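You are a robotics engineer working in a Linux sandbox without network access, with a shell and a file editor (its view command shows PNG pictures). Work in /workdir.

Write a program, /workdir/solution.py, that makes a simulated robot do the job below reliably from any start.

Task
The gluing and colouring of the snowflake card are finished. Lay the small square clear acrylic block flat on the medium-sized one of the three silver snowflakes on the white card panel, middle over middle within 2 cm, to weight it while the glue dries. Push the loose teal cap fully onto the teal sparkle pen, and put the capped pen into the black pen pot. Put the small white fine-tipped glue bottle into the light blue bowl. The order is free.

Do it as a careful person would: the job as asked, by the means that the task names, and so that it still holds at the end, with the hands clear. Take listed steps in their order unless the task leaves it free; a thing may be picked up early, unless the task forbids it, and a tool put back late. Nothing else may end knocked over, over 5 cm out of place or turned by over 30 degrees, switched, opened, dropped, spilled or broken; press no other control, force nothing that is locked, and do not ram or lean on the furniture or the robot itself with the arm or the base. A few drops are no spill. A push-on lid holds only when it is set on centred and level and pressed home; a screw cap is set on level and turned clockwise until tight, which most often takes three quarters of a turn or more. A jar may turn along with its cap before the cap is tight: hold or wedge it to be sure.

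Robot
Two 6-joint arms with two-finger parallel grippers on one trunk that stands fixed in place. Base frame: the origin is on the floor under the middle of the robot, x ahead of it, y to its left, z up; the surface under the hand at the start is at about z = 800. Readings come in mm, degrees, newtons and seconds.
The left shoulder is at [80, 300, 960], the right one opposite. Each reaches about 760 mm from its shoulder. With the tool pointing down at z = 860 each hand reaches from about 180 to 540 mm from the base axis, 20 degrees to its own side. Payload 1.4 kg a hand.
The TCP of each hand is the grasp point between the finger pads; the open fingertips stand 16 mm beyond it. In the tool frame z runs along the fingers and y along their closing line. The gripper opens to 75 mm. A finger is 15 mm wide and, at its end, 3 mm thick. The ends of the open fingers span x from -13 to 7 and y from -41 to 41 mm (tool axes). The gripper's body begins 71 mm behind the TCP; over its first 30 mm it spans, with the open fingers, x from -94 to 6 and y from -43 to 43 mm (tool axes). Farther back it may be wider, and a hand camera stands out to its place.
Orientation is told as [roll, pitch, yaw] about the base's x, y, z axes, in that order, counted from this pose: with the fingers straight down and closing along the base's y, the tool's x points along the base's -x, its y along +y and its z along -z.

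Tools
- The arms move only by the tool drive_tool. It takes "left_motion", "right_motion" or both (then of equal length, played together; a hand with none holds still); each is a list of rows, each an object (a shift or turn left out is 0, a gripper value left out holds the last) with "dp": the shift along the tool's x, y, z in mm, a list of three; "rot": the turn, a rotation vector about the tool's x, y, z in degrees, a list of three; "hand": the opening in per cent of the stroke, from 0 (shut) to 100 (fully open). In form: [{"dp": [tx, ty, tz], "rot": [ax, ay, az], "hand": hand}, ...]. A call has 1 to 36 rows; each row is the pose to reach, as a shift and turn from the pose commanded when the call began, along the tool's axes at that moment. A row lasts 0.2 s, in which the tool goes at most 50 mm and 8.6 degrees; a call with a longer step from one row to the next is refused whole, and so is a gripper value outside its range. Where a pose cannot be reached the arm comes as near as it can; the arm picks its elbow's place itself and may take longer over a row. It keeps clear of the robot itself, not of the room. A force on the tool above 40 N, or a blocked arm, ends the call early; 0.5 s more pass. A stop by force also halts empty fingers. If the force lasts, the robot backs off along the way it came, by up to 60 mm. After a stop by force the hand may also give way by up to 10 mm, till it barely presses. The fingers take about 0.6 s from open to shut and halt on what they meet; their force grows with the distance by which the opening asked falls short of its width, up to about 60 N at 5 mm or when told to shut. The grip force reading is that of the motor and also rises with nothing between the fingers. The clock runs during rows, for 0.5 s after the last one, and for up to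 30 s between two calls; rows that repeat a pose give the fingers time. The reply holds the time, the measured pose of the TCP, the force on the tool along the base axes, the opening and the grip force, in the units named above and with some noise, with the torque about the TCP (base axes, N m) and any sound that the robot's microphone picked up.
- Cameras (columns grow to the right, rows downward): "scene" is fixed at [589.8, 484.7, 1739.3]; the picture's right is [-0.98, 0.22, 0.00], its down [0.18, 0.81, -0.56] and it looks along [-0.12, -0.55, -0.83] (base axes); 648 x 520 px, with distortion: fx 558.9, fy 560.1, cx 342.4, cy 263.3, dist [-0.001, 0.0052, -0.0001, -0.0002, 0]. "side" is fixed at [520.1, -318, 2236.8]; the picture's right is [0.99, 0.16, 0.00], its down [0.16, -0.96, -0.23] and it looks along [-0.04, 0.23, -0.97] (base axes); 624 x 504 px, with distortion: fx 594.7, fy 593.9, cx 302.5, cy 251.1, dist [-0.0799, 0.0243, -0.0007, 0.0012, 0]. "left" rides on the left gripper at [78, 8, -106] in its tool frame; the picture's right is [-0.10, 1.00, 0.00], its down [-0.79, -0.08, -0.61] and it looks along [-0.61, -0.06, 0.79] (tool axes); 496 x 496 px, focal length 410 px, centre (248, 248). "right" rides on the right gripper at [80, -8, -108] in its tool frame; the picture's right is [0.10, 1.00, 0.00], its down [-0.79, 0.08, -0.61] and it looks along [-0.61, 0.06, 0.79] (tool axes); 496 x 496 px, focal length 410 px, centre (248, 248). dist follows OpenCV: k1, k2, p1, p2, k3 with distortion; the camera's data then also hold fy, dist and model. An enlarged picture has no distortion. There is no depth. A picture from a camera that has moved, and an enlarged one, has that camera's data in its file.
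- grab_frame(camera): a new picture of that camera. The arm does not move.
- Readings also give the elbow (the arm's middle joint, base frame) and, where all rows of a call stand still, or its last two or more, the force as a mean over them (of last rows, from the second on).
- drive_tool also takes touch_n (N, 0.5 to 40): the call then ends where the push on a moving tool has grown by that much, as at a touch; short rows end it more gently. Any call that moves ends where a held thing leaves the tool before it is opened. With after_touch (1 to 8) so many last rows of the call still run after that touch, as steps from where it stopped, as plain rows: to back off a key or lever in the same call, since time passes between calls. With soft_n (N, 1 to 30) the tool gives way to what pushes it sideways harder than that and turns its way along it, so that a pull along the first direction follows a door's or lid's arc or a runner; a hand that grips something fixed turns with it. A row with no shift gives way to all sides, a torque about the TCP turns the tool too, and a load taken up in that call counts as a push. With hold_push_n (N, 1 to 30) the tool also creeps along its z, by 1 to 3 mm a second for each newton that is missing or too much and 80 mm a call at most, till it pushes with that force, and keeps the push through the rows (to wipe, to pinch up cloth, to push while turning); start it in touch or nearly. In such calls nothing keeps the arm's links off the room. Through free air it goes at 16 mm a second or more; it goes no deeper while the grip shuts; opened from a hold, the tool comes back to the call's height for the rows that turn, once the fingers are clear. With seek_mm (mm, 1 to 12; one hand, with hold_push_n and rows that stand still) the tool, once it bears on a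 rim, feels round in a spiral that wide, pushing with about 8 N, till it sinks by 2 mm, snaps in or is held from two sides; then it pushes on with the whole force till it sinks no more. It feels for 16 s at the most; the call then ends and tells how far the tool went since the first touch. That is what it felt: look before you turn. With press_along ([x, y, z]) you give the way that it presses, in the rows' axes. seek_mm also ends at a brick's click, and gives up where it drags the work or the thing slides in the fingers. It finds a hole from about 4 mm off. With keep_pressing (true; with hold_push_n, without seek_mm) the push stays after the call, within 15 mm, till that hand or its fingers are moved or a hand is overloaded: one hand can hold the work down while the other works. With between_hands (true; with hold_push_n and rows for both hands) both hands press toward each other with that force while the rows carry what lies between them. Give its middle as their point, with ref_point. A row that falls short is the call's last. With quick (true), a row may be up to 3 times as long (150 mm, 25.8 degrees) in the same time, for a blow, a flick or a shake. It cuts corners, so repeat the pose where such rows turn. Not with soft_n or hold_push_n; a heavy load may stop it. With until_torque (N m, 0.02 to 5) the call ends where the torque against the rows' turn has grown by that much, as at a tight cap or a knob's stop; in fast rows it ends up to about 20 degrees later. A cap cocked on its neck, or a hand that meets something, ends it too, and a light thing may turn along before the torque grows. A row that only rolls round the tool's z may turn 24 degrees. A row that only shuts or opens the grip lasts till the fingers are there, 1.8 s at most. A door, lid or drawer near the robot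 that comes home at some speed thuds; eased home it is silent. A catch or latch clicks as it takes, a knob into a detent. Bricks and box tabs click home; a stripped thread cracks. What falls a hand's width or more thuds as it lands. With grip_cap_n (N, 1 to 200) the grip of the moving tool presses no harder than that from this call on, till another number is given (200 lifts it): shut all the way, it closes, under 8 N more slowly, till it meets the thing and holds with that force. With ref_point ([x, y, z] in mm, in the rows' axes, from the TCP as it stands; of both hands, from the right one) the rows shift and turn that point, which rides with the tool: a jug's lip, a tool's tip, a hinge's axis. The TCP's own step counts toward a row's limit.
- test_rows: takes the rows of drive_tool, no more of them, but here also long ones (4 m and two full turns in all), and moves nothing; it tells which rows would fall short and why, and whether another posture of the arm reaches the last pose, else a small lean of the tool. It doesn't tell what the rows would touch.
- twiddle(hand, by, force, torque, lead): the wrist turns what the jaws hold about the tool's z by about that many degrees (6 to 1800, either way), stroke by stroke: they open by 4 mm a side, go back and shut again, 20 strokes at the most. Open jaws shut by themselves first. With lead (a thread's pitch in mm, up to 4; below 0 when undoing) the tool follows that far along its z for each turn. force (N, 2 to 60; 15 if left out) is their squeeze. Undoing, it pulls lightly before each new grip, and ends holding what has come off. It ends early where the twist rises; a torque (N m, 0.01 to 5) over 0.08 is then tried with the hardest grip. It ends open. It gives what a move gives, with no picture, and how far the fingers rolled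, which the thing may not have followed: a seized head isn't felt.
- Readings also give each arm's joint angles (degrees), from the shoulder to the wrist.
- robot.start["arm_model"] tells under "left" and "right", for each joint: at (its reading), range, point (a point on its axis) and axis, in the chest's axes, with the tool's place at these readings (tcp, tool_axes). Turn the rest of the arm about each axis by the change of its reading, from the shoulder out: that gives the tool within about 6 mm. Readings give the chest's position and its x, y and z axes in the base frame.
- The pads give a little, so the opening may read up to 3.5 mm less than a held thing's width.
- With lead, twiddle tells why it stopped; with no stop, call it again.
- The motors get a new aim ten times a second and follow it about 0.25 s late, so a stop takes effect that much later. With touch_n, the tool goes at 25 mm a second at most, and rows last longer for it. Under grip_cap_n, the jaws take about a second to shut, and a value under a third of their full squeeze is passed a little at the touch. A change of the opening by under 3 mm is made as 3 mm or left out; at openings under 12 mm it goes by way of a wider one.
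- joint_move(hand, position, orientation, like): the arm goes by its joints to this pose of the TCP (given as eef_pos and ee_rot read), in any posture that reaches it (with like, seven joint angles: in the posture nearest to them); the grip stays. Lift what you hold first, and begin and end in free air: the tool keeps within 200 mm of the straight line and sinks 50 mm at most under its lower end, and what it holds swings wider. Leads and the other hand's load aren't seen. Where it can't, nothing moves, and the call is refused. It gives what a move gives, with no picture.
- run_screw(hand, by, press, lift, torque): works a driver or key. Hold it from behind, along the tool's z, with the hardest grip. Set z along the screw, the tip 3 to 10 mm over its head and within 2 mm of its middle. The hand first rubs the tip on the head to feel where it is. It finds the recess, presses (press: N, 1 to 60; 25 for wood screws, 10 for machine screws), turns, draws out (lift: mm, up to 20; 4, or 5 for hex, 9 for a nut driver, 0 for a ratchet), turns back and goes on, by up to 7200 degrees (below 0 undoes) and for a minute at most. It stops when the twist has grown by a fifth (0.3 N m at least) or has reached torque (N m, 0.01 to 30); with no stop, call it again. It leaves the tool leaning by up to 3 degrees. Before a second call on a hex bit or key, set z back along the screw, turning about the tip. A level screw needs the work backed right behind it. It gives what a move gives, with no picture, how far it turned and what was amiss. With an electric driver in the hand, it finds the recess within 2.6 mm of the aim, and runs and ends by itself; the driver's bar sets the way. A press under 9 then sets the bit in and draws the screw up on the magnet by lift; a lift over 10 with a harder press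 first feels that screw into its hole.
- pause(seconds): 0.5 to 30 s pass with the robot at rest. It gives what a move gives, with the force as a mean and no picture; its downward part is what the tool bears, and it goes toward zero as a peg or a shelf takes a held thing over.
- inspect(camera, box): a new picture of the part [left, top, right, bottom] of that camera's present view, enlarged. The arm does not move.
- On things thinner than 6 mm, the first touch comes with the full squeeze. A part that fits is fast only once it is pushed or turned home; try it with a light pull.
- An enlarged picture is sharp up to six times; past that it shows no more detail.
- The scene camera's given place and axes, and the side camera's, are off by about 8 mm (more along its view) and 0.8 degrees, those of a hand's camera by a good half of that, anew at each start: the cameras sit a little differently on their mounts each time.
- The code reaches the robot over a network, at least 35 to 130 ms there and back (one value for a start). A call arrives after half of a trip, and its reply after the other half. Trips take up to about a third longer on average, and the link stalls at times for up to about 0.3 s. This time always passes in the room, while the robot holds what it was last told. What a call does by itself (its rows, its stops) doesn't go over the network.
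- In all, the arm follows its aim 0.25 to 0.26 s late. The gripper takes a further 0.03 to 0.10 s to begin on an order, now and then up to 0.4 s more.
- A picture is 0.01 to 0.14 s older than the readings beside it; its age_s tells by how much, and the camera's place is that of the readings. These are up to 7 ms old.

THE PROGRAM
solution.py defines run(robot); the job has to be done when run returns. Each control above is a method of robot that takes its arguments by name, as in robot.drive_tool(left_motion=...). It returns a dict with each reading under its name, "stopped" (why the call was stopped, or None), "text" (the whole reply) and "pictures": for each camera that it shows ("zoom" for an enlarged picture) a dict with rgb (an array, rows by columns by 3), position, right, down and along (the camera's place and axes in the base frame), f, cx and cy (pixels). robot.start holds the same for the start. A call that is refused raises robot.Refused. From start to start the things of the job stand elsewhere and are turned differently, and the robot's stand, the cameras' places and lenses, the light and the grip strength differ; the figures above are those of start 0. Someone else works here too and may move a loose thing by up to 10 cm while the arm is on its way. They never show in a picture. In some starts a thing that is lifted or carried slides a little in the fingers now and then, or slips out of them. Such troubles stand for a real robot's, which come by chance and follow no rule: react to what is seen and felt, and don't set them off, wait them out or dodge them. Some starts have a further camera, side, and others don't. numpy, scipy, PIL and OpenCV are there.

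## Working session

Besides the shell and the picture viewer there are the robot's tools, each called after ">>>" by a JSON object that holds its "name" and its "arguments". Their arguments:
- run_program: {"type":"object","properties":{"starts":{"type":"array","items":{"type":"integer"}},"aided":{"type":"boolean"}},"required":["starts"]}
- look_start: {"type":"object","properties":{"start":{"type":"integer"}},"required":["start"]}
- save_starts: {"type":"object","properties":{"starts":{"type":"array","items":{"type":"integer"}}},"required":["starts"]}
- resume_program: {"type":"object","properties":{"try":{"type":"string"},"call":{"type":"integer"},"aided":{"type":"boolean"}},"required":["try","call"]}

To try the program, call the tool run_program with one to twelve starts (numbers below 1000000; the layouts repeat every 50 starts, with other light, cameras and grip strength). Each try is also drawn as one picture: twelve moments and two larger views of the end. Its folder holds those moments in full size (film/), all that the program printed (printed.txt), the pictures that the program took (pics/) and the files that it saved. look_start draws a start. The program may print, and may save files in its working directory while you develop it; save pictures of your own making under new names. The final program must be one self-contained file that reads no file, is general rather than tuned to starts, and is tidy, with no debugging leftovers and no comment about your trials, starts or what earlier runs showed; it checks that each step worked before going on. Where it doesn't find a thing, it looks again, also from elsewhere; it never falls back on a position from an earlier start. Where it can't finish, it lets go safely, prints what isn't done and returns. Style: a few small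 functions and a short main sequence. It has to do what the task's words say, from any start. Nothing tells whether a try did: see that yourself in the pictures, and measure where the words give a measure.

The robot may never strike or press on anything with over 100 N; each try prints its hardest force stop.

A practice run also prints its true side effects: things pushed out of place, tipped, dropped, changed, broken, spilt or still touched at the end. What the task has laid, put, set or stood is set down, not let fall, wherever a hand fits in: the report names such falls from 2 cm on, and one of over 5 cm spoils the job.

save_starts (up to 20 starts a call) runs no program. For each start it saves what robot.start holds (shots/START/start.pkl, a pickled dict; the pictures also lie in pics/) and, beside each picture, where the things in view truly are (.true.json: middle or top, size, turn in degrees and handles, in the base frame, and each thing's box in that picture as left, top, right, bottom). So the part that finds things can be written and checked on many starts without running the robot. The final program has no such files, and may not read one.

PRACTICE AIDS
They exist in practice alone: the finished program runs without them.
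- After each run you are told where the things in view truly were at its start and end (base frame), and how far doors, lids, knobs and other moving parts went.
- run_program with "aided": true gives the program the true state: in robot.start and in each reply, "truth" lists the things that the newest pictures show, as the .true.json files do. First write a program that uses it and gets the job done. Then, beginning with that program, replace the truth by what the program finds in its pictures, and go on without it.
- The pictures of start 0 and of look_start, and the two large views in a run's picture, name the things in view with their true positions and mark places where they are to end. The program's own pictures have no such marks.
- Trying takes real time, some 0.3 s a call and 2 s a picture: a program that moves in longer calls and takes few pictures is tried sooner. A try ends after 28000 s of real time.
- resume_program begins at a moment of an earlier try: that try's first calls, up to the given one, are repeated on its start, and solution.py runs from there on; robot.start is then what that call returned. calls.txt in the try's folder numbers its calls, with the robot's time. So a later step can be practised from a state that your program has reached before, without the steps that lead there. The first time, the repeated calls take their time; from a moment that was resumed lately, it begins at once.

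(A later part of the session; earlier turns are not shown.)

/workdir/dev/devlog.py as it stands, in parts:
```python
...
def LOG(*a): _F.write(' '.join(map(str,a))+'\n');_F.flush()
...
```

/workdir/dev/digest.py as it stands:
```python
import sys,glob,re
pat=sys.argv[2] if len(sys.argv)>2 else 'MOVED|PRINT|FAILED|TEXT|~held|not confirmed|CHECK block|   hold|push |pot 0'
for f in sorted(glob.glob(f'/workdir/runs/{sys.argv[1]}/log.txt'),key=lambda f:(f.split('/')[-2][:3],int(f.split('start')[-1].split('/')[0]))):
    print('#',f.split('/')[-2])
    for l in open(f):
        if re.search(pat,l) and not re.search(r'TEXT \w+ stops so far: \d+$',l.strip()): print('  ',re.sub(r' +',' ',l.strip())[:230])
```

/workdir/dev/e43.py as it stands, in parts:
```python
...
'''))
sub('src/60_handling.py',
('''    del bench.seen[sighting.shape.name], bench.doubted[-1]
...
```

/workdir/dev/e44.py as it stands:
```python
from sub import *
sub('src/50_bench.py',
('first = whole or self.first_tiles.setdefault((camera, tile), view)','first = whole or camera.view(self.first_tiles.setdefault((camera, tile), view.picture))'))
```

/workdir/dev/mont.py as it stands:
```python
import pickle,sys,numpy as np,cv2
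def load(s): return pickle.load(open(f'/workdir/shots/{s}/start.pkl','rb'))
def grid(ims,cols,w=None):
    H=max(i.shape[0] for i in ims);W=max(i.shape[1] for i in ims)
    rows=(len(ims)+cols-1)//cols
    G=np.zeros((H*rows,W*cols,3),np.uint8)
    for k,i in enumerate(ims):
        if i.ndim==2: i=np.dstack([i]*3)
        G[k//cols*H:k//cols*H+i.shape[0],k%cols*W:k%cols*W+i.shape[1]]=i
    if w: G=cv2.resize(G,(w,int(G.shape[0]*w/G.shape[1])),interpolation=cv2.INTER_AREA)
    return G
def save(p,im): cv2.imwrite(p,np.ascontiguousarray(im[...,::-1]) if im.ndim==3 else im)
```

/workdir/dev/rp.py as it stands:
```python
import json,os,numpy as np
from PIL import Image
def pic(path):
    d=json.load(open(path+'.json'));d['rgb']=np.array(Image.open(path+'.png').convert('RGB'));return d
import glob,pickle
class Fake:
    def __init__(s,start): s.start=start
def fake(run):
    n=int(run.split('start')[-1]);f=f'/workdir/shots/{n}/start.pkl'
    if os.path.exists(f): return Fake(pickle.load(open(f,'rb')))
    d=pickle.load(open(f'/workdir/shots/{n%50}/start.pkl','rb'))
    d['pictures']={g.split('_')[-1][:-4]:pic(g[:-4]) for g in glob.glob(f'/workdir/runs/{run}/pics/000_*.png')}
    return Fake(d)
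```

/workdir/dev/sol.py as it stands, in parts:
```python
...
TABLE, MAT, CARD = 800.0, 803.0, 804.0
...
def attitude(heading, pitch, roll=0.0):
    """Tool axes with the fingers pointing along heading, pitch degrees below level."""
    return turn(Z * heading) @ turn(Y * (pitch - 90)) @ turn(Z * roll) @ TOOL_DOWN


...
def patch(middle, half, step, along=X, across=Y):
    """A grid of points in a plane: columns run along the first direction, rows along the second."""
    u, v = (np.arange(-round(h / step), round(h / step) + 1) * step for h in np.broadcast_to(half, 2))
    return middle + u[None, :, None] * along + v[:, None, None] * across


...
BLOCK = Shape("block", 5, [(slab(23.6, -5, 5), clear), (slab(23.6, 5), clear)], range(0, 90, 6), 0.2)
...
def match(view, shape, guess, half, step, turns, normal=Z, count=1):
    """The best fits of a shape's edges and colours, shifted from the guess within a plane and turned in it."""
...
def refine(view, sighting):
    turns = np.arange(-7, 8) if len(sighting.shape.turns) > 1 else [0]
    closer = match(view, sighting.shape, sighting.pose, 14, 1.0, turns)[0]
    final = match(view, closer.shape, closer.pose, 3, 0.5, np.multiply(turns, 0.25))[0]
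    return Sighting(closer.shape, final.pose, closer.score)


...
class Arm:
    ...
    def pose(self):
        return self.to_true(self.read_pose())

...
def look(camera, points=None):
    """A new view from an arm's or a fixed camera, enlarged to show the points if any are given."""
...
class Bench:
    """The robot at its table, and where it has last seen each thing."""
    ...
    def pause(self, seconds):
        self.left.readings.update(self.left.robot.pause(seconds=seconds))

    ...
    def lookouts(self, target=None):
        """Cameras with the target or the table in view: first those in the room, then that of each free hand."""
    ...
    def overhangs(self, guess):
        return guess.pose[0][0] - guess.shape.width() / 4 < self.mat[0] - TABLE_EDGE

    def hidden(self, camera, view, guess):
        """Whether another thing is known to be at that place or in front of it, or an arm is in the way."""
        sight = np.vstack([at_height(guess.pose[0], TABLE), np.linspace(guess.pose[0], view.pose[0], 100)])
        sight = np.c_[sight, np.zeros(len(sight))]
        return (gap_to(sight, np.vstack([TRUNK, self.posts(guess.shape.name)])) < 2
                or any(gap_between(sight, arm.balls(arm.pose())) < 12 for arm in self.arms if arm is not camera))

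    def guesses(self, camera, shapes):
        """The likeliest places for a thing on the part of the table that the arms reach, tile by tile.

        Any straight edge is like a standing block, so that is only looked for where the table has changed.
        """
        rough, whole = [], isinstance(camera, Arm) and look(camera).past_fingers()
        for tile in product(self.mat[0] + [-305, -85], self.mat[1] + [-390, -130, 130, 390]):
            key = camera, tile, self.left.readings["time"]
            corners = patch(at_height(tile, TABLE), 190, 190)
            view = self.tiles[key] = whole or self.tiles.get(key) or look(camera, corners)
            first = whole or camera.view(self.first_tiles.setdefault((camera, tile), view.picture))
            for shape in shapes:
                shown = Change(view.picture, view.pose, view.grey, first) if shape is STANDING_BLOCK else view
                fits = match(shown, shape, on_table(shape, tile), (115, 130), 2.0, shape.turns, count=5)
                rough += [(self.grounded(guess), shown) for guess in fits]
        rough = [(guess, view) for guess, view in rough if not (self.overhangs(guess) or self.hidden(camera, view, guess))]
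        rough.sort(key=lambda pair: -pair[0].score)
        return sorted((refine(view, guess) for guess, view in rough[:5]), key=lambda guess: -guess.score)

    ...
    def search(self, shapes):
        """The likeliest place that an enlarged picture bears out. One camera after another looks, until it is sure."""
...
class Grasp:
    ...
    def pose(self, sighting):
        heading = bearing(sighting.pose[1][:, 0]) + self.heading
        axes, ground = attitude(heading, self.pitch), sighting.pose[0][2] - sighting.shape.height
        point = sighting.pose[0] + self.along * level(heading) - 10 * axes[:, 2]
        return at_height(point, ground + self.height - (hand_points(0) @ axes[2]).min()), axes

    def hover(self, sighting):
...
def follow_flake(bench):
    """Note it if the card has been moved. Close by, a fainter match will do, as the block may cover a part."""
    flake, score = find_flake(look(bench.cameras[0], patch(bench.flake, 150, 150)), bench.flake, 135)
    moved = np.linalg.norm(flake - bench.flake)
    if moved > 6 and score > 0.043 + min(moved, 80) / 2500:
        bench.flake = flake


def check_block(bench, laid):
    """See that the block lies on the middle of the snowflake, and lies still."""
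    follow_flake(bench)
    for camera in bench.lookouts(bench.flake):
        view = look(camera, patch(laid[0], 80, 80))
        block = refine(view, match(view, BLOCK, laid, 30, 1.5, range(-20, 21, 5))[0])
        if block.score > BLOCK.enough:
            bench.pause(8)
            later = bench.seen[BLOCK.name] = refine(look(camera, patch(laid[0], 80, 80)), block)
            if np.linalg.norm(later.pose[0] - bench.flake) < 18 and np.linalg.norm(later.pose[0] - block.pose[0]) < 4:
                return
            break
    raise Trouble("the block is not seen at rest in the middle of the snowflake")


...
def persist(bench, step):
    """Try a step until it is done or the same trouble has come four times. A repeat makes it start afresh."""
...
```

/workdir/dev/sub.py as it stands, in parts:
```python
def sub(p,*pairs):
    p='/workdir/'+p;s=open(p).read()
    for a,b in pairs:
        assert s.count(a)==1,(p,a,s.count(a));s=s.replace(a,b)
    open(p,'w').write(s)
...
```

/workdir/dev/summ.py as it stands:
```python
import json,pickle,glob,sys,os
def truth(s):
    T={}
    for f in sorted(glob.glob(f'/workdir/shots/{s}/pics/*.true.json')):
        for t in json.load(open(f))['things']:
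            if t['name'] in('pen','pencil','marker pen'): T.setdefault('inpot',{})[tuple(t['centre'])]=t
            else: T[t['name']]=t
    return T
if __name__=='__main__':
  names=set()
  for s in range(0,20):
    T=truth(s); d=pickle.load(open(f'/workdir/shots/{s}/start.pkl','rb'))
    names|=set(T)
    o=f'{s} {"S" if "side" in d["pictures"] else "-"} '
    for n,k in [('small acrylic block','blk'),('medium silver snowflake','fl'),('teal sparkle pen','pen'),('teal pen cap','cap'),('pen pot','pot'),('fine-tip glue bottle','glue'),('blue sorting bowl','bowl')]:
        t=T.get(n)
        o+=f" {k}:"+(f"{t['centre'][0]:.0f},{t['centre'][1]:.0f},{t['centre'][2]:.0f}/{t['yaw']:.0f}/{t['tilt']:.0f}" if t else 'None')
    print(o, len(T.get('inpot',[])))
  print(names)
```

```bash
cd /workdir; python3 - <<'E'
import glob,re,numpy as np
rows=[]
for f in sorted(glob.glob('runs/0[4-6]*/log.txt')):
    L=open(f).read().split('\n')
    for i,l in enumerate(L):
        m=re.match(r'CHECK block (\S+) seen \[(.*?)\] true \[(.*?)\]',l)
        if m:
            s=np.array(m[2].split(),float);t=np.array(m[3].split(),float)
            fits=[np.array(re.search(r'\[(.*?)\]',x)[1].split(),float) for x in L[i-2:i] if 'blockfit' in x]
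            rows.append((f.split('/')[1],float(m[1]),np.linalg.norm((s-t)[:2]),np.linalg.norm(t[:2]),np.linalg.norm(fits[0]-fits[-1]) if fits else -1))
print(len(rows))
for r in rows:
    if r[1]<0.3 or r[2]>3.5 or r[3]>13 or r[4]>2: print(r[0],*np.round(r[1:],2))
E
```

```text
140
045_start61 0.45 0.98 15.52 -1.0
046_start69 0.31 4.0 4.47 -1.0
046_start72 0.48 3.89 2.24 -1.0
047_start88 0.45 5.1 2.83 -1.0
051_start116 0.45 7.69 1.0 -1.0
051_start134 0.54 4.3 4.47 -1.0
058_start110 0.33 8.14 3.61 0.1
060_start153 0.18 5.95 4.12 0.45
061_start157 0.49 4.67 7.28 0.0
061_start162 0.54 4.3 2.0 0.0
062_start136 0.48 26.91 25.96 0.45
062_start17 0.47 15.76 0.0 0.0
062_start33 0.32 5.24 8.06 0.0
064_start168 0.2 10.54 4.47 0.0
064_start169 0.53 43.44 42.11 0.0
```

```bash
cd /workdir; for r in 058 062; do grep -B6 -A3 "not seen at rest" runs/${r}_start111/log.txt | cut -c1-200 | head -24; echo; done; ls runs/064_start169/pics | tail -60 | head -45 | tr '\n' ' '; cat dev/kept.py
```

```text
   ~held small acrylic block left off in tool by [ 6.1 -2.4 -5.8] left 490.1
CHECK slid False 0.56 (array([ 6.1, -2.4, -5.8]), 10)
  flake [0. 2. 0.] 0.079
  blockfit [-17.3   3.8   5. ] 0.1
  blockfit [-17.9   4.    5. ] 0.5
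  blockfit [-17.9   4.    5. ] 0.5
514s PRINT Setback: the block is not seen at rest in the middle of the snowflake.
  flake [0. 2. 0.] 0.077
  blockfit [-17.9   4.    5. ] 0.15
518s inspect scene block@[713.5 106.5 809. ]/73:0.50 ->  cpu0.1

CHECK slid False 0.59 (array([ 3.8, -3.2, -5.5]), 12)
  flake [-1.  2.  0.] 0.071
  blockfit [-10.    1.7   5. ] 0.11
  blockfit [-20.9   9.1   5. ] 0.07
  blockfit [-18.3   2.1   5. ] 0.51
  blockfit [-18.3   2.1   5. ] 0.54
710s PRINT Setback: the block is not seen at rest in the middle of the snowflake.
  flake [-1.  2.  0.] 0.074
  blockfit [-10.    1.5   5. ] 0.08
717s inspect scene block@[713.6 104.  809. ]/72:0.54 ->  cpu0.1

324_zoom.json 324_zoom.png 328_left.json 328_left.png 338_left.json 338_left.png 341_zoom.json 341_zoom.png 344_left.json 344_left.png 355_zoom.json 355_zoom.png 356_zoom.json 356_zoom.png 357_zoom.json 357_zoom.png 358_zoom.json 358_zoom.png 359_zoom.json 359_zoom.png 360_zoom.json 360_zoom.png 361_zoom.json 361_zoom.png 362_zoom.json 362_zoom.png 363_zoom.json 363_zoom.png 364_zoom.json 364_zoom.png 365_zoom.json 365_zoom.png 366_zoom.json 366_zoom.png 367_zoom.json 367_zoom.png 371_zoom.json 371_zoom.png 372_zoom.json 372_zoom.png 376_left.json 376_left.png 385_left.json 385_left.png 388_zoom.json import sys,glob,pickle;sys.path.insert(0,'/workdir/dev')
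from sol import *
from mont import grid,save
np.set_printoptions(precision=1,suppress=True,linewidth=200)
def kept(pattern,*tags):
    for d in sorted(glob.glob(f'/workdir/runs/{pattern}/keep.pkl')):
        f=open(d,'rb')
        while True:
            try: tag,views,T,*more=pickle.load(f)
            except EOFError: break
            if tag in tags:
                vs=[View({**p,'rgb':cv2.imdecode(p['rgb'],1)},pose,g) for p,pose,g in views]
                yield (d.split('/')[-2],tag,vs,T,*more)
def draw(v,shape,pose,col=(255,0,0)):
    im=v.picture['rgb'].copy()
    for pts,_ in shape.parts:
        px=v.project(placed(pose,pts));cv2.polylines(im,[cv2.convexHull(np.int32(px*8))],True,col,1,cv2.LINE_AA,3)
    return im
import json
from rp import pic,fake
from summ import truth
def runviews(run):
    """all pictures of a run as (name, View)"""
    st=pickle.load(open(f'/workdir/runs/{run}/state.pkl','rb'));b=Bench(fake(run))
    for a,e,g in zip(b.arms,st['errors'],st['grey']): a.errors,a.grey=e,g
    for c,(e,g) in zip(b.cameras,st['cams']): c.error,c.grey=e,g
    b.flake=st['flake'];b.mat=b.flake+MAT_MIDDLE;out=[]
    for f in sorted(glob.glob(f'/workdir/runs/{run}/pics/*.png'),key=lambda f:int(f.split('/')[-1].split('_')[0])):
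        n=f.split('/')[-1][:-4];out.append(n)
    def get(n):
        p=pic(f'/workdir/runs/{run}/pics/{n}');k=n.split('_')[1]
        if k=='zoom':
            c=[c for c in b.cameras if np.linalg.norm(np.subtract(p['position'],b.left.robot.start['pictures'][c.name]['position']))<1]
            cam=c[0] if c else b.left if p['position'][1]>0 else b.right
        else: cam={c.name:c for c in b.cameras+b.arms}[k]
        return cam.view(p)
    return b,out,get
```

```bash
cd /workdir; python3 - <<'E'
import sys;sys.path.insert(0,'/workdir/dev')
from sub import sub
sub('src/60_handling.py',
("""        axes, ground = attitude(heading, self.pitch), sighting.pose[0][2] - sighting.shape.height
""","""        axes, ground = attitude(heading, self.pitch), sighting.pose[0][2] - sighting.shape.height
        if sighting.shape is BLOCK and ground > MAT:
            ground += 3  # so that the fingers do not pinch a snowflake under it
"""),
('''    """See that the block lies on the middle of the snowflake, and lies still."""
    follow_flake(bench)
    for camera in bench.lookouts(bench.flake):
        view = look(camera, patch(laid[0], 80, 80))
        block = refine(view, match(view, BLOCK, laid, 30, 1.5, range(-20, 21, 5))[0])
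        if block.score > BLOCK.enough:
            bench.pause(8)
            later = bench.seen[BLOCK.name] = refine(look(camera, patch(laid[0], 80, 80)), block)
            if np.linalg.norm(later.pose[0] - bench.flake) < 18 and np.linalg.norm(later.pose[0] - block.pose[0]) < 4:
                return
            break
''','''    """See that the block lies still on the middle of the snowflake. It takes a clear view to settle that it does not."""
    follow_flake(bench)
    around, goal = patch(laid[0], 80, 80), bench.flake + BLOCK.height * Z
    for camera in bench.lookouts(bench.flake):
        view = look(camera, around)
        block = refine(view, refine(view, match(view, BLOCK, laid, 30, 1.5, range(-20, 21, 5))[0]))
        if block.score > BLOCK.enough:
            bench.pause(8)
            later = bench.seen[BLOCK.name] = refine(look(camera, around), block)
            if np.linalg.norm(later.pose[0] - goal) < 19 and np.linalg.norm(later.pose[0] - block.pose[0]) < 7:
                return
            if later.score > 2 * BLOCK.enough:
                break
'''))
sub('src/50_bench.py',
("""        rough = [(guess, view) for guess, view in rough if not (self.overhangs(guess) or self.hidden(camera, view, guess))]
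""","""        rough = [(guess, view) for guess, view in rough
                 if not (self.overhangs(guess) or self.hidden(camera, view, guess))]
"""))
E
sed -i 's/"""See that the block lies still on the middle of the snowflake. It takes a clear view to settle that it does not."""/"""See that the block lies still on the middle of the snowflake. Only a clear view settles that it does not."""/' src/60_handling.py
cp dev/m_g.py dev/m_v.py; cat >> dev/m_v.py <<'E'

def _run(robot):
    bench=Bench(robot);persist(bench,get_ready)
    for k in range(4):
        LOG('PRINT cycle',k);persist(bench,lay_block_on_flake)
E
dev/build.sh m_v.py; awk 'length>120' dev/sol.py
```

```text
UNDEFINED tweak in run
```

>>> {"name": "run_program", "arguments": {"starts": [169,168,166,163,170,171], "aided": true}}

```text
start 169: the program ran to its end; ended at 433 s after 273 calls; force stops 0; side effects: none; picture: runs/065_start169/film.png
truly, at the start (base frame, mm): small acrylic block middle [452.0, -12.0, 805.0], turned 69.0 degrees; medium silver snowflake middle [627.0, 3.0, 804.0], turned -88.0 degrees; teal sparkle pen middle [395.0, 99.0, 806.0], turned -90.0 degrees; pen pot middle [380.0, 329.0, 849.0], turned -158.0 degrees; fine-tip glue bottle middle [475.0, -120.0, 812.0], turned -90.0 degrees; blue sorting bowl middle [433.0, -360.0, 821.0], turned -144.0 degrees; large acrylic block middle [555.0, 275.0, 806.0], turned -82.0 degrees; pen middle [402.0, 311.0, 875.0], turned 138.0 degrees; marker pen middle [396.0, 333.0, 871.0], turned -51.0 degrees; pencil middle [376.0, 297.0, 889.0], turned 83.0 degrees; pencil middle [384.0, 361.0, 889.0], turned -96.0 degrees; white background card middle [570.0, 400.0, 800.0], turned -94.0 degrees; pen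 middle [354.0, 319.0, 875.0], turned 24.0 degrees; pen middle [357.0, 346.0, 875.0], turned -38.0 degrees; cream note card middle [655.0, 275.0, 800.0], turned -87.0 degrees; teal pen cap middle [460.0, 130.0, 820.0], turned -90.0 degrees
truly, at the end (base frame, mm): small acrylic block middle [631.0, 2.0, 809.0], turned 62.0 degrees; medium silver snowflake middle [625.0, 1.0, 804.0], turned -89.0 degrees; teal sparkle pen middle [395.0, 99.0, 806.0], turned -90.0 degrees; pen pot middle [380.0, 329.0, 849.0], turned -158.0 degrees; fine-tip glue bottle middle [475.0, -120.0, 812.0], turned -90.0 degrees; blue sorting bowl middle [433.0, -360.0, 821.0], turned -144.0 degrees; pencil middle [376.0, 297.0, 889.0], turned 83.0 degrees; pencil middle [384.0, 361.0, 889.0], turned -96.0 degrees; pen middle [354.0, 319.0, 875.0], turned 24.0 degrees; pen middle [357.0, 346.0, 875.0], turned -38.0 degrees; pen middle [402.0, 311.0, 875.0], turned 138.0 degrees; marker pen middle [396.0, 333.0, 871.0], turned -51.0 degrees; teal pen cap middle [460.0, 130.0, 820.0], turned -90.0 degrees; silver sparkle pen middle [564.0, -368.0, 806.0], turned 95.0 degrees; large acrylic block middle [555.0, 275.0, 806.0], turned -82.0 degrees; silver pen cap middle [569.0, -424.0, 806.0], turned 95.0 degrees

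start 168: the program ran to its end; ended at 505 s after 310 calls; force stops 0; side effects: none; picture: runs/065_start168/film.png
truly, at the start (base frame, mm): small acrylic block middle [452.0, 110.0, 805.0], turned -46.0 degrees; medium silver snowflake middle [627.0, 53.0, 804.0], turned -88.0 degrees; teal sparkle pen middle [395.0, 149.0, 806.0], turned -90.0 degrees; pen pot middle [394.0, 325.0, 849.0], turned 103.0 degrees; fine-tip glue bottle middle [475.0, -70.0, 812.0], turned -90.0 degrees; blue sorting bowl middle [417.0, -237.0, 821.0], turned 9.0 degrees; pencil middle [425.0, 316.0, 889.0], turned 165.0 degrees; large acrylic block middle [555.0, 325.0, 806.0], turned -82.0 degrees; pen middle [414.0, 346.0, 875.0], turned -137.0 degrees; marker pen middle [396.0, 308.0, 871.0], turned -150.0 degrees; pen middle [388.0, 353.0, 875.0], turned -75.0 degrees; pen middle [373.0, 306.0, 875.0], turned 39.0 degrees; teal pen cap middle [460.0, 180.0, 820.0], turned -90.0 degrees; pencil middle [363.0, 334.0, 889.0], turned -16.0 degrees; cream note card middle [655.0, 325.0, 800.0], turned -87.0 degrees; silver sparkle pen middle [564.0, -318.0, 806.0], turned 95.0 degrees
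truly, at the end (base frame, mm): small acrylic block middle [624.0, 54.0, 809.0], turned 67.0 degrees; medium silver snowflake middle [625.0, 53.0, 804.0], turned -91.0 degrees; teal sparkle pen middle [395.0, 149.0, 806.0], turned -90.0 degrees; pen pot middle [394.0, 325.0, 849.0], turned 103.0 degrees; fine-tip glue bottle middle [475.0, -70.0, 812.0], turned -90.0 degrees; blue sorting bowl middle [417.0, -237.0, 821.0], turned 9.0 degrees; pencil middle [363.0, 334.0, 889.0], turned -16.0 degrees; pen middle [373.0, 306.0, 875.0], turned 39.0 degrees; pen middle [388.0, 353.0, 875.0], turned -75.0 degrees; pencil middle [425.0, 316.0, 889.0], turned 165.0 degrees; pen middle [414.0, 346.0, 875.0], turned -137.0 degrees; marker pen middle [396.0, 308.0, 871.0], turned -150.0 degrees; teal pen cap middle [460.0, 180.0, 820.0], turned -90.0 degrees; large acrylic block middle [555.0, 325.0, 806.0], turned -82.0 degrees; silver sparkle pen middle [564.0, -318.0, 806.0], turned 95.0 degrees; silver pen cap middle [569.0, -374.0, 806.0], turned 95.0 degrees

start 166: the program ran to its end; ended at 374 s after 221 calls; force stops 0; side effects: none; picture: runs/065_start166/film.png
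truly, at the start (base frame, mm): small acrylic block middle [526.0, -96.0, 805.0], turned 8.0 degrees; medium silver snowflake middle [677.0, -47.0, 804.0], turned -88.0 degrees; teal sparkle pen middle [445.0, 49.0, 806.0], turned -90.0 degrees; pen pot middle [374.0, 235.0, 849.0], turned -42.0 degrees; fine-tip glue bottle middle [525.0, -170.0, 812.0], turned -90.0 degrees; blue sorting bowl middle [485.0, -263.0, 821.0], turned -174.0 degrees; pencil middle [404.0, 245.0, 889.0], turned -161.0 degrees; pen middle [381.0, 262.0, 875.0], turned -106.0 degrees; pen middle [394.0, 215.0, 875.0], turned 140.0 degrees; marker pen middle [363.0, 248.0, 871.0], turned 64.0 degrees; large acrylic block middle [605.0, 225.0, 806.0], turned -82.0 degrees; white background card middle [620.0, 350.0, 800.0], turned -94.0 degrees; pen middle [369.0, 207.0, 875.0], turned 78.0 degrees; pencil middle [344.0, 225.0, 889.0], turned 20.0 degrees; glue nozzle middle [565.0, -170.0, 812.0], turned -90.0 degrees; teal pen cap middle [510.0, 80.0, 820.0], turned -90.0 degrees
truly, at the end (base frame, mm): small acrylic block middle [674.0, -47.0, 809.0], turned 23.0 degrees; medium silver snowflake middle [677.0, -47.0, 800.0], turned -88.0 degrees; teal sparkle pen middle [445.0, 49.0, 806.0], turned -90.0 degrees; pen pot middle [374.0, 235.0, 849.0], turned -42.0 degrees; fine-tip glue bottle middle [525.0, -170.0, 812.0], turned -90.0 degrees; blue sorting bowl middle [485.0, -263.0, 821.0], turned -174.0 degrees; pencil middle [344.0, 225.0, 889.0], turned 20.0 degrees; pen middle [381.0, 262.0, 875.0], turned -106.0 degrees; pencil middle [404.0, 245.0, 889.0], turned -161.0 degrees; marker pen middle [363.0, 248.0, 871.0], turned 64.0 degrees; pen middle [369.0, 207.0, 875.0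], turned 78.0 degrees; pen middle [394.0, 215.0, 875.0], turned 140.0 degrees; glue nozzle middle [565.0, -170.0, 812.0], turned -90.0 degrees; teal pen cap middle [510.0, 80.0, 820.0], turned -90.0 degrees; white background card middle [620.0, 350.0, 800.0], turned -94.0 degrees; large acrylic block middle [605.0, 225.0, 806.0], turned -82.0 degrees

start 163: the program ran to its end; ended at 384 s after 216 calls; force stops 0; side effects: none; picture: runs/065_start163/film.png
truly, at the start (base frame, mm): small acrylic block middle [413.0, 16.0, 805.0], turned 103.0 degrees; medium silver snowflake middle [677.0, 53.0, 804.0], turned -88.0 degrees; teal sparkle pen middle [445.0, 149.0, 806.0], turned -90.0 degrees; pen pot middle [465.0, 303.0, 849.0], turned -109.0 degrees; fine-tip glue bottle middle [525.0, -70.0, 812.0], turned -90.0 degrees; blue sorting bowl middle [375.0, -249.0, 821.0], turned -54.0 degrees; pen middle [437.0, 296.0, 875.0], turned 11.0 degrees; pencil middle [444.0, 327.0, 889.0], turned -47.0 degrees; pen middle [455.0, 277.0, 875.0], turned 73.0 degrees; marker pen middle [472.0, 318.0, 871.0], turned -3.0 degrees; pencil middle [486.0, 279.0, 889.0], turned 132.0 degrees; pen middle [493.0, 308.0, 875.0], turned -173.0 degrees; silver sparkle pen middle [614.0, -318.0, 806.0], turned 95.0 degrees; teal pen cap middle [510.0, 180.0, 820.0], turned -90.0 degrees; silver pen cap middle [619.0, -374.0, 806.0], turned 95.0 degrees; gold sparkle pen middle [651.0, -322.0, 806.0], turned 98.0 degrees
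truly, at the end (base frame, mm): small acrylic block middle [679.0, 53.0, 809.0], turned 68.0 degrees; medium silver snowflake middle [678.0, 54.0, 804.0], turned -88.0 degrees; teal sparkle pen middle [445.0, 149.0, 806.0], turned -90.0 degrees; pen pot middle [465.0, 303.0, 849.0], turned -109.0 degrees; fine-tip glue bottle middle [525.0, -70.0, 812.0], turned -90.0 degrees; blue sorting bowl middle [375.0, -249.0, 821.0], turned -54.0 degrees; pencil middle [444.0, 327.0, 889.0], turned -47.0 degrees; pen middle [437.0, 296.0, 875.0], turned 11.0 degrees; pen middle [455.0, 277.0, 875.0], turned 73.0 degrees; pencil middle [486.0, 279.0, 889.0], turned 132.0 degrees; marker pen middle [472.0, 318.0, 871.0], turned -3.0 degrees; pen middle [493.0, 308.0, 875.0], turned -173.0 degrees; teal pen cap middle [510.0, 180.0, 820.0], turned -90.0 degrees; large acrylic block middle [605.0, 325.0, 806.0], turned -82.0 degrees; silver sparkle pen middle [614.0, -318.0, 806.0], turned 95.0 degrees; silver pen cap middle [619.0, -374.0, 806.0], turned 95.0 degrees

start 170: the program ran to its end; ended at 464 s after 284 calls; force stops 0; side effects: none; picture: runs/065_start170/film.png
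truly, at the start (base frame, mm): small acrylic block middle [475.0, 83.0, 805.0], turned 99.0 degrees; medium silver snowflake middle [677.0, 103.0, 804.0], turned -88.0 degrees; teal sparkle pen middle [445.0, 199.0, 806.0], turned -90.0 degrees; pen pot middle [485.0, 388.0, 849.0], turned 61.0 degrees; fine-tip glue bottle middle [525.0, -20.0, 812.0], turned -90.0 degrees; blue sorting bowl middle [504.0, -270.0, 821.0], turned 77.0 degrees; pen middle [457.0, 388.0, 875.0], turned -3.0 degrees; marker pen middle [475.0, 375.0, 871.0], turned 168.0 degrees; pencil middle [502.0, 361.0, 889.0], turned 123.0 degrees; pencil middle [468.0, 415.0, 889.0], turned -58.0 degrees; teal pen cap middle [510.0, 230.0, 820.0], turned -90.0 degrees; pen middle [514.0, 390.0, 875.0], turned -179.0 degrees; pen middle [499.0, 412.0, 875.0], turned -117.0 degrees; silver sparkle pen middle [614.0, -268.0, 806.0], turned 95.0 degrees; large acrylic block middle [605.0, 375.0, 806.0], turned -82.0 degrees; silver pen cap middle [619.0, -324.0, 806.0], turned 95.0 degrees
truly, at the end (base frame, mm): small acrylic block middle [677.0, 104.0, 809.0], turned 162.0 degrees; medium silver snowflake middle [678.0, 104.0, 804.0], turned -88.0 degrees; teal sparkle pen middle [445.0, 199.0, 806.0], turned -90.0 degrees; pen pot middle [485.0, 388.0, 849.0], turned 61.0 degrees; fine-tip glue bottle middle [525.0, -20.0, 812.0], turned -90.0 degrees; blue sorting bowl middle [504.0, -270.0, 821.0], turned 77.0 degrees; pen middle [457.0, 388.0, 875.0], turned -3.0 degrees; pencil middle [468.0, 415.0, 889.0], turned -58.0 degrees; pencil middle [502.0, 361.0, 889.0], turned 123.0 degrees; marker pen middle [475.0, 375.0, 871.0], turned 168.0 degrees; pen middle [499.0, 412.0, 875.0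], turned -117.0 degrees; pen middle [514.0, 390.0, 875.0], turned -179.0 degrees; teal pen cap middle [510.0, 230.0, 820.0], turned -90.0 degrees; large acrylic block middle [605.0, 375.0, 806.0], turned -82.0 degrees; medium snowflake die middle [595.0, -425.0, 800.0], turned -90.0 degrees; silver pen cap middle [619.0, -324.0, 806.0], turned 95.0 degrees

start 171: the program ran to its end; ended at 550 s after 308 calls; force stops 0; side effects: none; picture: runs/065_start171/film.png
truly, at the start (base frame, mm): small acrylic block middle [387.0, -25.0, 805.0], turned 49.0 degrees; medium silver snowflake middle [627.0, 3.0, 804.0], turned -88.0 degrees; teal sparkle pen middle [395.0, 99.0, 806.0], turned -90.0 degrees; pen pot middle [399.0, 345.0, 849.0], turned -41.0 degrees; fine-tip glue bottle middle [475.0, -120.0, 812.0], turned -90.0 degrees; blue sorting bowl middle [362.0, -256.0, 821.0], turned 175.0 degrees; pen middle [420.0, 326.0, 875.0], turned 141.0 degrees; pencil middle [429.0, 356.0, 889.0], turned -160.0 degrees; large acrylic block middle [555.0, 275.0, 806.0], turned -82.0 degrees; pen middle [395.0, 317.0, 875.0], turned 79.0 degrees; pen middle [405.0, 373.0, 875.0], turned -105.0 degrees; marker pen middle [388.0, 358.0, 871.0], turned 66.0 degrees; pencil middle [369.0, 334.0, 889.0], turned 21.0 degrees; white background card middle [570.0, 400.0, 800.0], turned -94.0 degrees; cream note card middle [655.0, 275.0, 800.0], turned -87.0 degrees; teal pen cap middle [460.0, 130.0, 820.0], turned -90.0 degrees
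truly, at the end (base frame, mm): small acrylic block middle [626.0, 3.0, 809.0], turned 62.0 degrees; medium silver snowflake middle [626.0, 4.0, 804.0], turned -87.0 degrees; teal sparkle pen middle [395.0, 99.0, 806.0], turned -90.0 degrees; pen pot middle [399.0, 345.0, 849.0], turned -41.0 degrees; fine-tip glue bottle middle [475.0, -120.0, 812.0], turned -90.0 degrees; blue sorting bowl middle [362.0, -256.0, 821.0], turned 175.0 degrees; pencil middle [369.0, 334.0, 889.0], turned 21.0 degrees; pen middle [405.0, 373.0, 875.0], turned -105.0 degrees; marker pen middle [388.0, 358.0, 871.0], turned 66.0 degrees; pencil middle [429.0, 356.0, 889.0], turned -160.0 degrees; pen middle [395.0, 317.0, 875.0], turned 79.0 degrees; silver sparkle pen middle [564.0, -368.0, 806.0], turned 95.0 degrees; pen middle [420.0, 326.0, 875.0], turned 141.0 degrees; silver pen cap middle [569.0, -424.0, 806.0], turned 95.0 degrees; glue nozzle middle [515.0, -120.0, 812.0], turned -90.0 degrees; gold sparkle pen middle [601.0, -372.0, 806.0], turned 98.0 degrees
```

```bash
cd /workdir; python3 dev/digest.py '065*' 'MOVED|PRINT|CRASH|TEXT|~held|CHECK block|CHECK slid|  grip' | grep -v "joint 4 at its end" | cut -c1-150
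```

```text
# 065_start163
   PRINT cycle 0
   grip left 46.9 26.2 [411.2 12.5 816.8] [0.2, 0.2, 2.4]
   CHECK slid False 0.59 (array([ 3.3, -3.4, -4.2]), 0)
   CHECK block 0.4 seen [-3.2 -0.4 5. ] true [-3. 0. 5.]
   PRINT cycle 1
   grip left 46.9 25.9 [669.5 55.9 822. ] [0.3, -0.6, -0.1]
   ~MOVED white card panel [718. 45. 804.] -> [721. 48. 804.] yaw -130.0 tilt 0 between 230s and 240s
   CHECK slid False 0.53 (array([ 0.4, -0.7, -0.7]), 0)
   CHECK block 0.49 seen [ 1.6 -0.3 5. ] true [ 2. -1. 5.]
   PRINT cycle 2
   grip left 46.9 27.3 [673. 58.8 820.9] [-8.6, 2.5, 0.8]
   CHECK slid False 0.49 (array([ 1. , -0. , -0.8]), 0)
   CHECK block 0.49 seen [0.7 0.6 5. ] true [ 0. -1. 5.]
   PRINT cycle 3
   grip left 46.9 28.2 [671.2 56.8 822.5] [-0.9, -0.3, 0.1]
   CHECK slid False 0.64 (array([ 0.3, -0.4, -0.6]), 0)
   CHECK block 0.49 seen [1.3 0.4 5. ] true [ 1. -1. 5.]
# 065_start166
   PRINT cycle 0
   grip right 46.8 29.1 [519.2 -96.5 816.4] [-3.6, -1.7, -0.2]
   CHECK slid False 0.57 (array([1.5, 1.5, 0.7]), 0)
   CHECK block 0.56 seen [1.3 1. 5. ] true [1. 0. 5.]
   PRINT cycle 1
   grip right 47.2 26.7 [675.6 -46. 821.2] [5.7, 3.1, 0.1]
   ~MOVED medium silver snowflake [677. -47. 804.] -> [677. -47. 800.] yaw -88.0 tilt 0 between 226s and 236s
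   CHECK slid False 0.59 (array([ 2.6, 0.3, -2.7]), 1)
   CHECK block 0.45 seen [-2.7 0.7 5. ] true [-3. 0. 9.]
   PRINT cycle 2
   grip right 46.8 29.2 [671.6 -49.9 823.5] [4.0, 1.5, 0.1]
   CHECK slid False 0.67 (array([ 2.3, 0.7, -3.1]), 0)
   CHECK block 0.49 seen [-2.9 -0.7 5. ] true [-3. -2. 9.]
   PRINT cycle 3
   grip right 47.2 26.6 [670.8 -49.9 821.4] [-3.6, -0.9, 1.7]
   CHECK slid False 0.67 (array([ 4. , 0.5, -3. ]), 0)
   CHECK block 0.49 seen [-3. 0.4 5. ] true [-3. 0. 9.]
# 065_start168
   PRINT cycle 0
   grip left 47.0 27.7 [447.2 105.3 817.1] [1.6, -2.7, 2.0]
   CHECK slid False 0.57 (array([-0.9, -2.3, 2.3]), 0)
   CHECK block 0.58 seen [-1.1 -0.2 5. ] true [ 0. -1. 5.]
   PRINT cycle 1
   grip left 46.9 27.6 [622.4 53. 825.1] [4.5, -2.8, 1.3]
   CHECK slid True 0.37 (array([ 1.7, -0.4, -1. ]), 0)
   268s PRINT Setback: the block had slid in the fingers.
   grip left 47.0 26.0 [351.2 3.7 817.7] [0.9, -0.3, 2.9]
   CHECK slid False 0.6 (array([ 2.5, -2.5, -0.7]), 1)
   CHECK block 0.54 seen [-1.9 2.2 5. ] true [-1. 1. 5.]
   PRINT cycle 2
   grip left 47.0 27.5 [620.6 56.6 822.5] [5.6, -2.8, 2.0]
   CHECK slid False 0.65 (array([-0.4, -0.4, 0.2]), 0)
   CHECK block 0.58 seen [-0.7 0.5 5. ] true [0. 0. 5.]
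   PRINT cycle 3
   grip left 46.9 27.4 [623.3 54.3 822.8] [7.2, -2.7, -0.4]
   CHECK slid True 0.42 (array([ 2.2, -1.5, -2.4]), 0)
   439s PRINT Setback: the block had slid in the fingers.
   grip left 47.0 27.0 [352.8 3.1 817.7] [-1.2, 2.0, 0.9]
   CHECK block 0.59 seen [-2.9 2.4 5. ] true [-1. 1. 5.]
# 065_start169
   PRINT cycle 0
   grip left 46.9 27.3 [444.5 -8.9 817.4] [-2.9, 2.0, 0.4]
   CHECK slid False 0.6 (array([-1.3, -2.2, 0.7]), 0)
   CHECK block 0.47 seen [ 3.2 -0.4 5. ] true [ 3. -1. 5.]
   PRINT cycle 1
   grip left 46.9 27.1 [623.5 4.2 822.8] [-3.0, 1.9, 1.5]
   CHECK slid True 0.35 (array([ 1.1, -1.4, 0.1]), 0)
   262s PRINT Setback: the block had slid in the fingers.
   grip left 47.1 25.7 [350.8 -0.9 818.1] [0.7, -1.8, 3.3]
   CHECK slid False 0.57 (array([ 0.1, -2.5, -0.2]), 1)
   CHECK block 0.49 seen [-1.3 1.5 5. ] true [-1. 2. 5.]
   PRINT cycle 2
   grip left 47.1 26.8 [617.2 6.3 820.7] [-6.8, 3.4, 2.4]
   CHECK slid False 0.52 (array([-0.7, 0.5, 1.2]), 1)
   CHECK block 0.47 seen [ 0.9 -4.2 5. ] true [ 3. -1. 5.]
   PRINT cycle 3
   grip left 47.1 26.8 [620.7 6.1 821.5] [-0.8, 0.5, 1.1]
   CHECK slid False 0.69 (array([-1.5, -1.1, 1.5]), 0)
   CHECK block 0.46 seen [3.9 0.5 5. ] true [6. 1. 5.]
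# 065_start170
   PRINT cycle 0
   grip left 47.0 30.0 [473.1 88.6 816.6] [-0.4, 0.7, 1.5]
   CHECK slid False 0.56 (array([ 1.2, -2.9, 1.5]), 2)
   CHECK block 0.5 seen [-2.2 0. 5. ] true [0. 0. 5.]
   PRINT cycle 1
   grip left 46.8 30.6 [671.9 103.2 822.1] [1.8, 0.5, 0.0]
   CHECK slid False 0.52 (array([ 2.2, 0.3, -2.1]), 1)
   CHECK block 0.5 seen [0. 1.8 5. ] true [0. 1. 5.]
   PRINT cycle 2
   grip left 46.8 31.0 [673.3 106.5 822.1] [-15.9, 4.7, 1.2]
   CHECK slid True 0.43 (array([ 2.7, 0.4, -1.3]), 0)
   305s PRINT Setback: the block had slid in the fingers.
   grip left 0.0 40.3 [393.6 -1.3 815.9] [-2.3, 2.1, 5.1]
   337s PRINT Setback: the left hand misses the block.
   ~MOVED small acrylic block [401. -1. 805.] -> [416. -68. 805.] yaw 171.0 tilt 0 between 324s and 349s
   grip left 46.8 30.4 [413.2 -70.1 817.5] [0.2, 0.3, 1.2]
   CHECK slid False 0.54 (array([ 1. , -1.5, -0.9]), 0)
   CHECK block 0.44 seen [-1.9 0.9 5. ] true [-2. 0. 5.]
   PRINT cycle 3
   grip left 46.8 30.8 [672.6 104.3 821.3] [2.6, -0.4, 1.3]
   CHECK slid False 0.48 (array([ 2.4, -0.1, -2.2]), 0)
   CHECK block 0.47 seen [-0.6 1.4 5. ] true [-1. 0. 5.]
# 065_start171
   PRINT cycle 0
   grip right 47.0 26.7 [383.5 -29.7 817.9] [0.7, 1.4, 1.3]
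   CHECK slid False 0.62 (array([-1.8, 0.5, 0.6]), 0)
   CHECK block 0.59 seen [-2.1 -0.7 5. ] true [-1. 0. 5.]
   PRINT cycle 1
   grip left 47.0 27.2 [619.5 8.2 821.8] [5.8, -2.2, 1.0]
   CHECK slid False 0.44 (array([-0.2, 1.2, 1.5]), 0)
   CHECK block 0.52 seen [ 4.1 -0.9 5. ] true [5. 0. 5.]
   PRINT cycle 2
   grip left 47.0 26.4 [623.8 6. 821.5] [-1.0, 1.3, 0.5]
   CHECK slid True 0.34 (array([ 0.9, -0.5, -0.2]), 0)
   349s PRINT Setback: the block had slid in the fingers.
   grip left 47.0 27.6 [348.1 -37.1 818.6] [-2.2, 3.1, 1.8]
   CHECK slid False 0.55 (array([-1. , -1.4, -0.1]), 1)
   CHECK block 0.64 seen [-3.8 2.1 5. ] true [-3. 1. 5.]
   PRINT cycle 3
   grip left 47.0 27.4 [614.8 8.2 823.8] [-1.7, 1.1, 0.1]
   CHECK slid True 0.34 (array([-0.9, 1. , 1.1]), 0)
   478s PRINT Setback: the block had slid in the fingers.
   grip left 47.0 28.0 [349.4 -36.4 818.6] [-2.6, 3.0, 1.5]
   CHECK block 0.6 seen [-0.8 0.7 5. ] true [ 0. -1. 5.]
```

```bash
cd /workdir; sed -i 's/ground += 3  # so that/ground += 4  # so that/' src/60_handling.py; dev/build.sh m_g.py
```

```text
UNDEFINED tweak in run
```

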